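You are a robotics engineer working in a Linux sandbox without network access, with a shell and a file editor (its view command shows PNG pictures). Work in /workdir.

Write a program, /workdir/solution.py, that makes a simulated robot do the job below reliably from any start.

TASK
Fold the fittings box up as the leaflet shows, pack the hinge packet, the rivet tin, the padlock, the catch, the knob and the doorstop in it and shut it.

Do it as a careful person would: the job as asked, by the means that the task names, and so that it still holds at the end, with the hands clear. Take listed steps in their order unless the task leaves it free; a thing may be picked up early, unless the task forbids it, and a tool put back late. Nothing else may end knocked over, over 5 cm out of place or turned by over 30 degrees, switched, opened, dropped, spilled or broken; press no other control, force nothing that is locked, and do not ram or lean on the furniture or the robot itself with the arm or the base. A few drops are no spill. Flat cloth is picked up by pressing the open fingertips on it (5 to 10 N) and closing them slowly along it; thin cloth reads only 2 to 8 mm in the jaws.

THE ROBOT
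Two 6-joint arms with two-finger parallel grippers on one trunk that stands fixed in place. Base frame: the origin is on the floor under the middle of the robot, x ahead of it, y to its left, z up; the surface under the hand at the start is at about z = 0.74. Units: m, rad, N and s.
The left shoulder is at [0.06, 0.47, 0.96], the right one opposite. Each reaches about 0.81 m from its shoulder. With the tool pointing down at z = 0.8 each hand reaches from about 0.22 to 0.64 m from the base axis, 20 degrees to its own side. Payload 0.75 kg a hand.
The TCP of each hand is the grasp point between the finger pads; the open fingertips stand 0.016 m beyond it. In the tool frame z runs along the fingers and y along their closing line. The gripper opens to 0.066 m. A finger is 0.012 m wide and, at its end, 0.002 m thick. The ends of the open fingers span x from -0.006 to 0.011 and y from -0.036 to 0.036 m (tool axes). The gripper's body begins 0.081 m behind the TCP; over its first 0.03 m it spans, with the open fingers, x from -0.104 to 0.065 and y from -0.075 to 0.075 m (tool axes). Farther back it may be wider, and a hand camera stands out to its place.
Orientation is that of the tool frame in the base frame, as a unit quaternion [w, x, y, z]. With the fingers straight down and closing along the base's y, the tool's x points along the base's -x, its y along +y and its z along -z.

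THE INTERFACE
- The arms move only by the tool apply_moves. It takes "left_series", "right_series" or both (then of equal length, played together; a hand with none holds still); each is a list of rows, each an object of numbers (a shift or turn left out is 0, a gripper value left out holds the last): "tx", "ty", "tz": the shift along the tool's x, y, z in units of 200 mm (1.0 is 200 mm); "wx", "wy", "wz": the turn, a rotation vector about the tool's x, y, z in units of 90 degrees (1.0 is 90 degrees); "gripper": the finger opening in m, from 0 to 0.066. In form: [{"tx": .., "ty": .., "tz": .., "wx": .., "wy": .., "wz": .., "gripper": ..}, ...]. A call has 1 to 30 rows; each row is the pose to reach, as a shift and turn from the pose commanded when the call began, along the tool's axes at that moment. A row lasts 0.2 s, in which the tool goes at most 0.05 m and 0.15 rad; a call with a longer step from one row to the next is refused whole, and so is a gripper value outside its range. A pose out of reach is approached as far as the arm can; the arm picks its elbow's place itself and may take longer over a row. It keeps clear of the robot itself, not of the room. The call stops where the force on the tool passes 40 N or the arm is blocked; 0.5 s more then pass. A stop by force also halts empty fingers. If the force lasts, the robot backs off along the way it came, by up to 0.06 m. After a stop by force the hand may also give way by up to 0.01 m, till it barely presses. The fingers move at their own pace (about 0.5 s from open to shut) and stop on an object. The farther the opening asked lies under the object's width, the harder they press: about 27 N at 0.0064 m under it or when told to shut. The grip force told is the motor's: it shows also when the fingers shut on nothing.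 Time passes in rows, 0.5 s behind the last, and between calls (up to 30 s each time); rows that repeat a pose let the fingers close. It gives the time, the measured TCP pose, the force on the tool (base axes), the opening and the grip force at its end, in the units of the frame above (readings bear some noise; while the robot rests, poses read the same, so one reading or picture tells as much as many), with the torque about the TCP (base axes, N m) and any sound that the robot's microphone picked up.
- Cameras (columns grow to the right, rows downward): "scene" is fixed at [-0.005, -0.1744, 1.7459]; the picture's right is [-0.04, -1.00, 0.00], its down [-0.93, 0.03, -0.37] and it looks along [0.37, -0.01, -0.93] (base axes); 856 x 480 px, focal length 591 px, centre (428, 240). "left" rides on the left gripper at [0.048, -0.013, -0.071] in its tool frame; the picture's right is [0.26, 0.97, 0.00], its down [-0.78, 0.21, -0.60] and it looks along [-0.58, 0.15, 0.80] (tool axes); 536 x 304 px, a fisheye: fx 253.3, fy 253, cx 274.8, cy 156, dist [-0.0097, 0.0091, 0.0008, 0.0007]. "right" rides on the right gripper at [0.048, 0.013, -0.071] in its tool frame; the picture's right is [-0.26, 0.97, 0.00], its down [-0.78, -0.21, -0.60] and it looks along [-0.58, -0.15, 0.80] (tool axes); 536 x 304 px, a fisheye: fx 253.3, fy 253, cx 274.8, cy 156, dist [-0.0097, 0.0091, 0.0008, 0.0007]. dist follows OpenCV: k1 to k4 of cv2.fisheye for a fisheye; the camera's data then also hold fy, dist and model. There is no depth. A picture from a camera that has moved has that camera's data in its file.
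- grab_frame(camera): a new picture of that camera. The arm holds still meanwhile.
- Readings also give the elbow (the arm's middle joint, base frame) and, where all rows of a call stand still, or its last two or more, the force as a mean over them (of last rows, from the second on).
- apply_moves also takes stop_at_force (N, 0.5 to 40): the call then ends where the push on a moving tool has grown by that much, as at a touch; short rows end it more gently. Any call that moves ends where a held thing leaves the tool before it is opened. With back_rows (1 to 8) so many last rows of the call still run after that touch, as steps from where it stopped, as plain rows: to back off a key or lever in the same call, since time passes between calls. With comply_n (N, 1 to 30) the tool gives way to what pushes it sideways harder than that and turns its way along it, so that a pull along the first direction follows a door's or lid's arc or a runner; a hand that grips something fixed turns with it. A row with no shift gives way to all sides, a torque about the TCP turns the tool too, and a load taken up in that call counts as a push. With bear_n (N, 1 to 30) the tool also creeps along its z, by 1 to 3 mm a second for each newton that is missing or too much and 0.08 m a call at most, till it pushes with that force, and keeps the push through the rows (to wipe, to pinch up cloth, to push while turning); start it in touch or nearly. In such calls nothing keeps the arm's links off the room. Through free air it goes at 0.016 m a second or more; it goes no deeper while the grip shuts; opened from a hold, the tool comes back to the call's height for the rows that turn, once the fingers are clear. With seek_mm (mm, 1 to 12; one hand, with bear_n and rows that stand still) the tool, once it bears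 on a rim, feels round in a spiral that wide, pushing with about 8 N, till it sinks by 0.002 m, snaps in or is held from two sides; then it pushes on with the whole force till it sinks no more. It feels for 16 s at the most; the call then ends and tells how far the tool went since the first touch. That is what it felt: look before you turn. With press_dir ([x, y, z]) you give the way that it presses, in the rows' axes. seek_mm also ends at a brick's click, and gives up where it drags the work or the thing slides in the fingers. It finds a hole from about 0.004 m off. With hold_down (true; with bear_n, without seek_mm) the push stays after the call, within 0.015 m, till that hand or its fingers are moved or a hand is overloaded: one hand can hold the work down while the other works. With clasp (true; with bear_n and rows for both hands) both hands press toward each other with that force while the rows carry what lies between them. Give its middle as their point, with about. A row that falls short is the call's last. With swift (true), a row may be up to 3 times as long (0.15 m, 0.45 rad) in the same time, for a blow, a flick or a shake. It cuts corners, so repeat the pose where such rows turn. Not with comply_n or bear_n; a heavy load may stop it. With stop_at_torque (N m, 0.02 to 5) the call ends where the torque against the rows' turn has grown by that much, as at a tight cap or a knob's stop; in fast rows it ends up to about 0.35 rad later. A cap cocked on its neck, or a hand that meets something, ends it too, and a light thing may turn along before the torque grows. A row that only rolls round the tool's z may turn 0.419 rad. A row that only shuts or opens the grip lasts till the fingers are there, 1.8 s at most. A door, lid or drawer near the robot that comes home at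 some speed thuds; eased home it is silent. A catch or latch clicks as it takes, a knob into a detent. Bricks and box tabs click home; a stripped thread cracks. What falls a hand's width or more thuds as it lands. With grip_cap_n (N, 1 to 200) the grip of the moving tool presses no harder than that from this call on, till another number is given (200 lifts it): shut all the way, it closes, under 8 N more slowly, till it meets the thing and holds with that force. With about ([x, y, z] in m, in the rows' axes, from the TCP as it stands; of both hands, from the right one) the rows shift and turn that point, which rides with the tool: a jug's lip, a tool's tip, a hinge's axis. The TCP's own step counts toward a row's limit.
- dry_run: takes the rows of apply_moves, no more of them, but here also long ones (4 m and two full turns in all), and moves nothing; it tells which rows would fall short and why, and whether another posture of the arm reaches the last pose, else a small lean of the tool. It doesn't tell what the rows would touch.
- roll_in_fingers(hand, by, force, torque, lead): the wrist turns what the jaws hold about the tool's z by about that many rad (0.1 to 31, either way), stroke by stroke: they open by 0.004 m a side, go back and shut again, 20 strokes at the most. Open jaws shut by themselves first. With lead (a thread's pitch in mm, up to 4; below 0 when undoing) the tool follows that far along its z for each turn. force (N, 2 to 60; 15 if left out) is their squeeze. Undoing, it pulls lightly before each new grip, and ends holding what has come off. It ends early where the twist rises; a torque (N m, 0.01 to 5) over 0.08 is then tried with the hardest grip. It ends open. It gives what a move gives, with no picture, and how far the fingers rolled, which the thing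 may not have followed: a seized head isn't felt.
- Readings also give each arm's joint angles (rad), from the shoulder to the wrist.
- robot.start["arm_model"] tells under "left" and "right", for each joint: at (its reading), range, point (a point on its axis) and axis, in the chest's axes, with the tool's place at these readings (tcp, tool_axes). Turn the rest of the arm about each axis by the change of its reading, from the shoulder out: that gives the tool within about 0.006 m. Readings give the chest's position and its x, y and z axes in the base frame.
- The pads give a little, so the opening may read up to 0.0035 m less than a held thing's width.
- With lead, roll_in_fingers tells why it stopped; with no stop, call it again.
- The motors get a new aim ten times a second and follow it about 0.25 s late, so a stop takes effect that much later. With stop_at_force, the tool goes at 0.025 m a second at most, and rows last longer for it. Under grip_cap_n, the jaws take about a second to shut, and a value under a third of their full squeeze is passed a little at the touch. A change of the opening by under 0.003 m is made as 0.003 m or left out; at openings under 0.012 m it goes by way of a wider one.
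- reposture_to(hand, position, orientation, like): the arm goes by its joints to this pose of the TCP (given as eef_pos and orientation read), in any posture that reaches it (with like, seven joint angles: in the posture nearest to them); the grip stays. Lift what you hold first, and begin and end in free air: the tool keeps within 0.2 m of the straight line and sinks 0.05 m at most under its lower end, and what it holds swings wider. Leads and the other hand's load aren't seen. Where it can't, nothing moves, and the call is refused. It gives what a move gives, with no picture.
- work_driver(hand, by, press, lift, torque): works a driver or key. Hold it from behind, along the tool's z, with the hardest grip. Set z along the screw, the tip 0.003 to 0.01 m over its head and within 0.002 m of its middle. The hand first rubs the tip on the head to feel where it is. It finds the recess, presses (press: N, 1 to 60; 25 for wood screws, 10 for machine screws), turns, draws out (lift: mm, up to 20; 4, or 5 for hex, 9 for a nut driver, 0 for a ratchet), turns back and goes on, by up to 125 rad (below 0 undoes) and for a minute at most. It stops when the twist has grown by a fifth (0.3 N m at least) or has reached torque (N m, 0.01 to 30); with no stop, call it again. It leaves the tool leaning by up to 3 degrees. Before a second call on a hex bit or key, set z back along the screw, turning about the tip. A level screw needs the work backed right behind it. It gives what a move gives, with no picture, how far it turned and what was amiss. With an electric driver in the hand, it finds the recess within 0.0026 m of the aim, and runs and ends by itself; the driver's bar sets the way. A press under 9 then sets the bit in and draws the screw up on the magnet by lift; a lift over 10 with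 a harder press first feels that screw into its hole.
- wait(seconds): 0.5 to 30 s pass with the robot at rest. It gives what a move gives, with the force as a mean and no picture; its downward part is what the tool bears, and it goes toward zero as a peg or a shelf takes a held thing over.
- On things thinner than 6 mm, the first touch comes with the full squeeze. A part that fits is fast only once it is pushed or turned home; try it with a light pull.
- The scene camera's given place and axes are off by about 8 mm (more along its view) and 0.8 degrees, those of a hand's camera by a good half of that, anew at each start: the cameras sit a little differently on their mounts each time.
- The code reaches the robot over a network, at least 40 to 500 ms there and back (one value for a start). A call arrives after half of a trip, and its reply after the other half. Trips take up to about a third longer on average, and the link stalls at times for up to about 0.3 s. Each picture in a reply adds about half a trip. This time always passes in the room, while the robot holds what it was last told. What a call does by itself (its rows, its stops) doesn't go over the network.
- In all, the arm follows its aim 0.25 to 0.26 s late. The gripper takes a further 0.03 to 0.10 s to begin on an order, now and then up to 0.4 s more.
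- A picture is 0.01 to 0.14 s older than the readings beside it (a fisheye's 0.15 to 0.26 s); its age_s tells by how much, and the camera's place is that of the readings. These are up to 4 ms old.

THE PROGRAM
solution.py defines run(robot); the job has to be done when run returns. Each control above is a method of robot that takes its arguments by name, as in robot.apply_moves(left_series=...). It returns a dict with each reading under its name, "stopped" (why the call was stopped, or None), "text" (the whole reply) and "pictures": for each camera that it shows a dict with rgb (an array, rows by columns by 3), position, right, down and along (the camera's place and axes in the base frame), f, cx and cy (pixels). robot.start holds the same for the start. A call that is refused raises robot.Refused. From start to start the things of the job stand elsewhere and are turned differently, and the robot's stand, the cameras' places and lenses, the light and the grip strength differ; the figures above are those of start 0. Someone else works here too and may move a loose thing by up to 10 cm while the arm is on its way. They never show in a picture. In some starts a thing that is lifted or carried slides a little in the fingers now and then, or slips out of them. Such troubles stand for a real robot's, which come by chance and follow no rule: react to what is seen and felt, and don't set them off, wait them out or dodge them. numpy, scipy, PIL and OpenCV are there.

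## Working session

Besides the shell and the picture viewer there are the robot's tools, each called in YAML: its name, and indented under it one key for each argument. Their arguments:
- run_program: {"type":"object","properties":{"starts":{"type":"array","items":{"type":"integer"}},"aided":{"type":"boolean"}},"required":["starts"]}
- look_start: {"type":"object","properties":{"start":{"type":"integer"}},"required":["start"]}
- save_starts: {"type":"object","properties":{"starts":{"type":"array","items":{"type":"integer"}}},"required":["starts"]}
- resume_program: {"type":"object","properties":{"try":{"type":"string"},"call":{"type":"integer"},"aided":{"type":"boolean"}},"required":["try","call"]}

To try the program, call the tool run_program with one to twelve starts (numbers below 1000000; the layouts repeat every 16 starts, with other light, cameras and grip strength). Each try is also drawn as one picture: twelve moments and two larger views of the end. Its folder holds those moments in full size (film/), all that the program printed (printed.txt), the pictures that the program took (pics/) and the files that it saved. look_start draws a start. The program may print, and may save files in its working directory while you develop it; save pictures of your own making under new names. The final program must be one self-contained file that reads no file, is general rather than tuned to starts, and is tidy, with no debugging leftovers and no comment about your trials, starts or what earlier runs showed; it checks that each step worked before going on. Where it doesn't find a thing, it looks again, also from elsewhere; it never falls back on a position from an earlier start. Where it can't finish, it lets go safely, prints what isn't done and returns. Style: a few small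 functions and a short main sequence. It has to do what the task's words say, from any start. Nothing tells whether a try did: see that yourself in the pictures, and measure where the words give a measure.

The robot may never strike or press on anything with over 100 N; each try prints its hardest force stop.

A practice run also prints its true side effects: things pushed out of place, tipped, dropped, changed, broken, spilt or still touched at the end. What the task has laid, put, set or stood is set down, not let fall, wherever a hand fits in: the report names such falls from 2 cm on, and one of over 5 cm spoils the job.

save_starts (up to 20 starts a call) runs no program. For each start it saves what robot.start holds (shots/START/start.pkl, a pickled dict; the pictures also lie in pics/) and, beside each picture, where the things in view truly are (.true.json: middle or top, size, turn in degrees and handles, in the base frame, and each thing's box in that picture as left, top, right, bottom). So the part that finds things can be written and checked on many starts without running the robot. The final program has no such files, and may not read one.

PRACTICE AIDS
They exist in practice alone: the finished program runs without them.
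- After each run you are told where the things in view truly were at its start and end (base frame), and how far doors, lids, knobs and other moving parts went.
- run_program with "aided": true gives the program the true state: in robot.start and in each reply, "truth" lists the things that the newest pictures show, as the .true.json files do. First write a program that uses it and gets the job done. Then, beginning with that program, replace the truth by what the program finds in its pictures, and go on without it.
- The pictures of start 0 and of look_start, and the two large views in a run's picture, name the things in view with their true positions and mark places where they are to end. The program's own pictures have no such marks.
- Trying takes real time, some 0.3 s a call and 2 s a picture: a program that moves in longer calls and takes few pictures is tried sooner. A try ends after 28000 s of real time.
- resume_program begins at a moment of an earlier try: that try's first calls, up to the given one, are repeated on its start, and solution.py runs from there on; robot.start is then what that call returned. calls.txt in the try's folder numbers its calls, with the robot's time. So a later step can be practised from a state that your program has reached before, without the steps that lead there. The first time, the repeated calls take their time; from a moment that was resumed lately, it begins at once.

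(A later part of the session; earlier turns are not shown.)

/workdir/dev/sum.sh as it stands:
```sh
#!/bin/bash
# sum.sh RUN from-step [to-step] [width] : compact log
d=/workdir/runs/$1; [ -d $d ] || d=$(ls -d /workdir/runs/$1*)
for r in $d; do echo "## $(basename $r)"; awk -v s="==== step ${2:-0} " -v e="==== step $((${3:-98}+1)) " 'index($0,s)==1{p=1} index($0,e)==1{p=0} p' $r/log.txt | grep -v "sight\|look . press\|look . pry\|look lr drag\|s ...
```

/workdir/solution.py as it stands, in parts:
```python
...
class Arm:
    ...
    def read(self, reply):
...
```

```bash
cd /workdir; awk '/==== step 11 /{p=1} /==== step 12 /{p=0} p' runs/101_start117/log.txt | grep -A40 "plan catch" | cut -c1-250 | head -40; dev/sum.sh 101_start109 0 4 230 | head -70
```

```text
627 t1136 plan catch -12.4 ('left', 52, [0.56, -0.24, -0.79], [439, 36, 743, -90])
627 t1136 plan catch 3.7 ('left', 52, [0.56, -0.24, -0.79], [400, 330, 740, 0])
627 t1136 plan catch -12.4 ('left', 52, [0.56, -0.24, -0.79], [439, 36, 743, -90])
634 t1153 item catch [690 238 740 293] 0.90 [  3.5 -13.5   0.    0. ]
638 t1159 held ('catch', 0.0)
638 t1159 FAILED the catch is not in the fingers ['pack_all:1911', 'pack:1289', 'carry:1241', 'check_grip:1213'] l[311 204  13]e[ 4 -2  5]w0F[-3 -1  4]
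644 t1171 look S review 0.58 [389  15   0] [ 0.9 -5.3 -1.2]
647 t1174 look S pack_all 0.59 [389  15   0] [ 1.1 -5.3 -1.2]
647 t1174 plan catch -34.8 ('left', 52, [0.63, -0.25, -0.73], [441, 37, 743, -90])
647 t1174 plan catch -10.9 ('left', 52, [0.65, -0.37, -0.66], [400, 330, 740, 45])
647 t1174 plan catch -10.9 ('left', 52, [0.65, -0.37, -0.66], [400, 330, 740, 45])
649 t1183 item catch [709 240 740 300] 0.84 [  5. -16.   0.  -1.]
654 t1190 held ('catch', 0.0)
654 t1190 FAILED the catch is not in the fingers ['pack_all:1911', 'pack:1288', 'carry:1241', 'check_grip:1213'] l[332 209  12]e[4 1 3]w0F[-11   1   7]
660 t1201 look S review 0.58 [389  15   0] [ 1.  -5.3 -1.2]
663 t1205 look S pack_all 0.58 [389  15   0] [ 0.9 -5.3 -1.2]
663 t1205 plan catch -41.2 ('left', 52, [0.53, -0.14, -0.84], [441, 37, 743, 90])
663 t1205 plan catch -12.5 ('left', 52, [0.62, -0.21, -0.75], [400, 330, 740, 225])
663 t1205 plan catch -12.5 ('left', 52, [0.62, -0.21, -0.75], [400, 330, 740, 225])
668 t1217 item catch [726 252 740 309] 0.92 [  6.5 -15.    0.   -5. ]
668 t1217 plan catch -15.7 ('left', 52, [0.61, -0.33, -0.72], [400, 330, 740, 45])
671 t1220 item catch [726 252 740 316] 0.79 [  6.  -14.5   0.    2. ]
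671 t1220 plan catch -30.9 ('left', 52, [0.64, -0.26, -0.72], [400, 330, 740, 45])
674 t1223 item catch [725 252 740 314] 0.90 [  5.  -14.5   0.    0. ]
677 t1228 held ('catch', 17.0)
684 t1243 plan catch 8.7 ('left', 52, [0.0, 0.0, -1.0], [441, 37, 743, 90])
686 t1250 item catch [402 327 740  42] 0.91 [ 4. -7.  0. -1.]
691 t1257 held ('catch', 17.8)
699 t1271 plan knob 8.6 ('left', 54, [0.0, 0.0, -1.0], [337, 56, 743, 90])
699 t1271 plan knob 8.6 ('left', 54, [0.0, 0.0, -1.0], [337, 56, 743, 90])
701 t1279 item knob [521 322 740   0] 0.91 [ 3. -9.  0.  0.]
706 t1286 held ('knob', 28.1)
717 t1302 plan doorstop 20.0 ('left', 58, [0.0, 0.0, -1.0], [387, 52, 743, -90])
717 t1302 plan doorstop 20.0 ('left', 58, [0.0, 0.0, -1.0], [387, 52, 743, -90])
720 t1309 item doorstop [302 318 740   0] 0.99 [ 4. -6.  0.  0.]
723 t1314 held ('doorstop', 28.9)
## 101_start109
==== step 0 call 0 t0 cpu1 06:14 finding the box
5 t10 look S calibrate 0.58 [465 26 -26] [ 0.4 -21.2 0.3]
28 t71 look S calibrate 0.58 [458 51 -25] [-6.8 4.4 1. ]
==== step 1 call 28 t71 cpu11 06:15 making room
33 t80 item hinge packet [ 312 -272 740 66] 0.95 [-1. 2. 0. 1.]
48 t100 item rivet tin [ 401 -306 740 0] 0.96 [0. 4.5 0. 0. ]
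66 t127 item knob [398 280 740 0] 0.93 [-8.5 4.5 0. 0. ]
98 t168 FAILED the box is not where it was expected ['make_room:1844', 'drag:1380', 'look:1024'] l[-83 98 34]e[1 2 5]w50F[ 7 -4 -7] r[ -2 -183 29]e[0 3 0]w50F[ 4 3 -7]
107 t186 look S review 0.58 [454 61 -15] [-6.4 4.3 1.1]
179 t284 FAILED the box does not slide into place ['make_room:1844', 'drag:1382'] l[-31 104 29]e[0 2 0]w50F[ 6 -5 -7] r[ -4 -192 30]e[1 0 1]w50F[ 1 0 -6]
188 t302 look S review 0.58 [425 74 -4] [-6.3 3.7 1. ]
228 t361 look S calibrate 0.58 [415 73 -2] [-5.7 3.9 0.6]
258 t448 look S calibrate 0.58 [416 74 -2] [-4.9 5.1 0.6]
==== step 2 call 258 t448 cpu44 06:23 the side walls
313 t524 state lean0.5 [414 68 -2] l[111 21 7]e[1 5 1]w66F[2 2 0] r[-7 1 5]e[0 0 0]w39F[-1 5 21]
314 t525 state lean0.8 [414 68 -2] l[109 22 7]e[-2 1 1]w66F[ 28 -13 1] r[-7 1 5]e[0 0 0]w40F[-4 3 21]
315 t526 state lean1 [413 68 -1] l[109 23 7]e[-2 3 1]w66F[ 25 -10 0] r[-7 2 6]e[-1 1 0]w41F[-2 7 24]
316 t529 state pried [412 69 0] fs=12 l[66 -3 34]e[-36 -20 2]w66F[11 -7 -3] r[-6 1 6]e[-2 1 0]w40F[-5 3 23]
325 t546 state bent [411 68 0] fs=146 ffe=-28 fbe=-27 l[52 18 30]e[6 3 4]w29F[ 7 -2 13] r[-7 1 5]e[-3 -1 0]w39F[ 2 5 21]
330 t550 look lr bend 0.44 [405 73 1] [-6.3 5. 0.8] fs=85/85 ffe=-11/-11 fbe=-11/-11
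338 t561 state lean0.5 [409 65 0] fs=85 ffe=-11 fbe=-11 l[-125 20 6]e[-6 3 1]w65F[-12 9 16] r[-7 1 5]e[-2 -3 0]w38F[ 3 3 21]
339 t563 state lean0.8 [409 65 0] fs=85 ffe=-11 fbe=-11 l[-120 20 6]e[5 0 1]w65F[-5 -6 10] r[-8 0 5]e[-1 -1 0]w38F[18 16 18]
340 t564 state lean1 [409 65 0] fs=85 ffe=-11 fbe=-11 l[-119 20 6]e[1 0 1]w66F[-15 1 10] r[-11 -2 5]e[-3 -2 0]w38F[19 15 19]
341 t567 state pried [410 62 -1] fs=85 ns=28 ffe=-11 fbe=-11 l[-113 21 31]e[-3 -1 0]w66F[-16 3 -6] r[-12 -1 5]e[-2 -4 0]w38F[10 6 20]
349 t582 state bent [411 62 -1] fs=85 ns=144 ffe=-11 nfe=-22 fbe=-11 nbe=-22 l[-58 14 32]e[ 2 -1 2]w31F[-7 9 11] r[-12 -1 5]e[-1 -4 0]w39F[-1 -2 26]
354 t586 look lr bend 0.37 [404 65 0] [-6.7 2.5 1.4] ns=84/84 nfe=-6/-8 nbe=-5/-8
==== step 3 call 354 t586 cpu51 06:26 the front ears
400 t655 look l fold_ear 0.45 [394 46 0] [-5.8 6.4 0.5] nfe=-8/-8
403 t668 state bent [400 40 0] fs=85 ns=80 ffe=-11 nfe=135 fbe=-11 nbe=-8 l[-76 40 25]e[-4 0 -2]w12F[-4 7 3] r[ -6 -47 5]e[ 0 1 -1]w66F[-1 2 23]
407 t672 look lr fold_ear 0.42 [394 46 0] [-5.9 5.7 0.5] nfe=79/79 fbe=-5/-11
411 t678 look l fold_ear 0.51 [395 44 1] [-4.5 3.9 0.5] ffe=-11/-11
414 t692 state bent [400 40 0] fs=81 ns=80 ffe=134 nfe=79 fbe=-11 nbe=-8 l[62 35 31]e[ 1 -3 5]w12F[-9 8 2] r[ -6 -47 5]e[ 0 1 -1]w66F[-1 3 24]
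418 t695 look lr fold_ear 0.39 [395 44 1] [-5.3 4.3 0.6] ffe=77/78
==== step 4 call 418 t695 cpu59 06:29 the front wall
426 t704 state lean0.5 [399 40 0] fs=81 ns=80 ffe=78 nfe=79 fbe=-11 nbe=-8 l[ -1 157 11]e[0 3 0]w66F[-8 12 14] r[ -4 -48 5]e[ 0 -1 0]w65F[-3 -2 23]
427 t706 state lean0.8 [399 40 0] fs=81 ns=80 ffe=78 nfe=79 fbe=-11 nbe=-8 l[ -1 155 11]e[ 0 -2 0]w66F[2 3 5] r[ -4 -48 5]e[0 0 0]w65F[-3 -2 22]
428 t706 state lean1 [399 40 0] fs=81 ns=80 ffe=78 nfe=79 fbe=-11 nbe=-8 l[ 0 153 11]e[ 0 -2 1]w66F[-5 11 14] r[ -5 -48 5]e[0 0 0]w65F[ 2 -1 22]
429 t709 state pried [400 38 -1] F=11 T=39 I=16 fs=81 ns=80 ffe=78 nfe=79 fbe=-11 nbe=-8 l[ -2 122 72]e[ 2 -13 9]w66F[ 1 5 -4] r[ -5 -47 5]e[ 0 -1 0]w65F[ 2 1 21]
436 t724 state bent [400 38 -1] F=80 T=29 I=9 fs=79 ns=78 ffe=87 nfe=79 fbe=-11 nbe=-8 l[ -5 38 108]e[ 0 -3 1]w66F[-5 8 2] r[ -5 -47 5]e[ 0 -1 0]w65F[ 1 3 22]
441 t728 look lr bend 0.31 [396 42 0] [-3.9 4.2 1. ] F=54/44 T=0/18
445 t745 state bent [400 37 -1] F=22 I=13 fs=79 ns=78 ffe=78 nfe=79 fbe=-11 nbe=-8 l[ -2 125 24]e[ 0 -1 1]w9F[-7 8 8] r[ -5 -46 5]e[ 0 -2 0]w65F[ 1 3 24]
450 t749 look lr prefold_wall 0.28 [396 43 0] [-4.1 5.5 0.8] F=34/33 T=48/46 I=-2/4 ns=84/78
```

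```bash
cd /workdir && cmp solution.py dev/final_100.py && echo same && wc -l solution.py && python3 -c "import ast;ast.parse(open('solution.py').read());print('parses')" && grep -n -i -E "open\(|truth|pickle|np\.load|imread|imwrite|\.save\(|trial|start [0-9]|run [0-9]|debug" solution.py | head -20
```

```text
same
1933 solution.py
parses
623:        trial = Box(450, 0, yaw, box.angles)
624:        shape = covered(view, trial.surface())
630:        trial.place[:2] += (vec(row - top, column - left) - 40) * CELL
631:        guesses.append((score, trial))
```

```bash
cd /workdir && sed -n 1,60p solution.py && tail -90 solution.py
```

```text
"""Folds the fittings box, packs the six fittings in it and shuts it.

Lengths are in mm, forces in N and angles in degrees (joint angles in rad). The box's own frame has its origin on
the bench under the middle of its base, u toward the far side wall and v toward the front wall.
"""
import re
from collections import namedtuple
from itertools import cycle, product

import cv2
import numpy as np
from numpy.linalg import norm
from scipy.optimize import least_squares
from scipy.spatial import cKDTree
from scipy.spatial.transform import Rotation

BENCH = 740.0


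class Failed(Exception):
    """A step could not be done."""


# ---------------------------------------------------------------- geometry

def vec(*values):
    return np.array(values, float)


UP = vec(0, 0, 1)


def unit(v):
    return v / (norm(v, axis=-1, keepdims=True) + 1e-12)


def ramp(x, start, end):
    return np.clip((x - start) / (end - start), 0, 1)


def rotation(vector):
    return cv2.Rodrigues(np.asarray(vector, float))[0]


def rotation_vector(R):
    return Rotation.from_matrix(R).as_rotvec()


def about(axis, radians):
    R, j, k = np.eye(3), (axis + 1) % 3, (axis + 2) % 3
    R[j, j] = R[k, k] = np.cos(radians)
    R[k, j], R[j, k] = np.sin(radians), -np.sin(radians)
    return R


def yawed(degrees):
    return about(2, np.radians(degrees))


def tool(azimuth, lean):
def lift_flap(job):
    drag(job, stations(job)[2])
    fold(job, job.right, ON_LID, FLAP, 62, 1, 28)


def fold_back(job):
    job.unsure = {LID[:2]: list(product(range(1, 58, 8), (1, 10, 20, 30))), 'flap': range(1, 60, 9)}
    swing_flap(job, (90, 8, 0), (40, 2, 10))
    if job.box.angle('back') < 26:
        raise Failed('the back wall does not stay up')


def fold_wings(job):
    for name in ('near wing', 'far wing'):
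        fold_wing(job, name)


def fold_flap(job):
    job.unsure = {'flap': ANY_ANGLE}
    swing_flap(job, (25, 5, 115), (39, 2, 62))
    let_go(job)
    if job.box.angle('flap') < 45:
        raise Failed('the flap does not stay bent')


def pack_all(job):
    survey(job)
    for name in FITTINGS:
        if not job.packed(name):
            pack(job, name)


def shut(job):
    job.unsure = {LID: LID_POSES}
    if turned_over(job.box) < 155:
        tip_lid(job)
        tuck_flap(job)
    else:
        job.travel(job.left, top_goal(job.box, 110, force=0))
    press_lid(job)
    review(job)
    if turned_over(job.box) < 175:
        raise Failed('the lid does not stay shut')


STEPS = {'finding the box': get_ready, 'making room': make_room, 'the side walls': fold_sides,
         'the front ears': fold_front_ears, 'the front wall': fold_front, 'locking the front wall': lock_front,
         'getting under the lid': lift_flap, 'the back ears': fold_back_ears, 'the back wall': fold_back,
         'the wings': fold_wings, 'the flap': fold_flap, 'packing': pack_all, 'shutting the lid': shut}


def withdraw(job):
    """Lets go of the box and takes both hands out of the way."""
    for arm in job.arms:
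        arm.holding = None
        arm.rest()
        if arm.tip[2] < BENCH + 120:
            job.grip(arm, min(arm.width + 15, OPEN), grip_cap_n=200)
            job.move(arm, arm.goal.backed(40), arm.goal.backed(40).raised(30), step=15)
    job.park()


def review(job):
    """Lets go and looks at everything anew."""
    withdraw(job)
    survey(job)
    if job.unsure:
        inspect(job)


def attempt(job, step, recover=review, tries=6):
    """Does a step, and after a failure recovers and tries again. Tells whether it worked."""
    for k in range(tries):
        try:
            if k:
                recover(job)
            step(job)
            job.unsure = {}
            return True
        except (Failed, ValueError, IndexError, cv2.error) as trouble:
            print('Trouble:', trouble)
    return False


def run(robot):
    job, left = Job(robot), list(STEPS)
    while left and attempt(job, STEPS[left[0]]):
        left.pop(0)
    attempt(job, withdraw, withdraw)
    print('Not done: ' + ', '.join(left) if left else 'The box is folded, packed and shut.')
```

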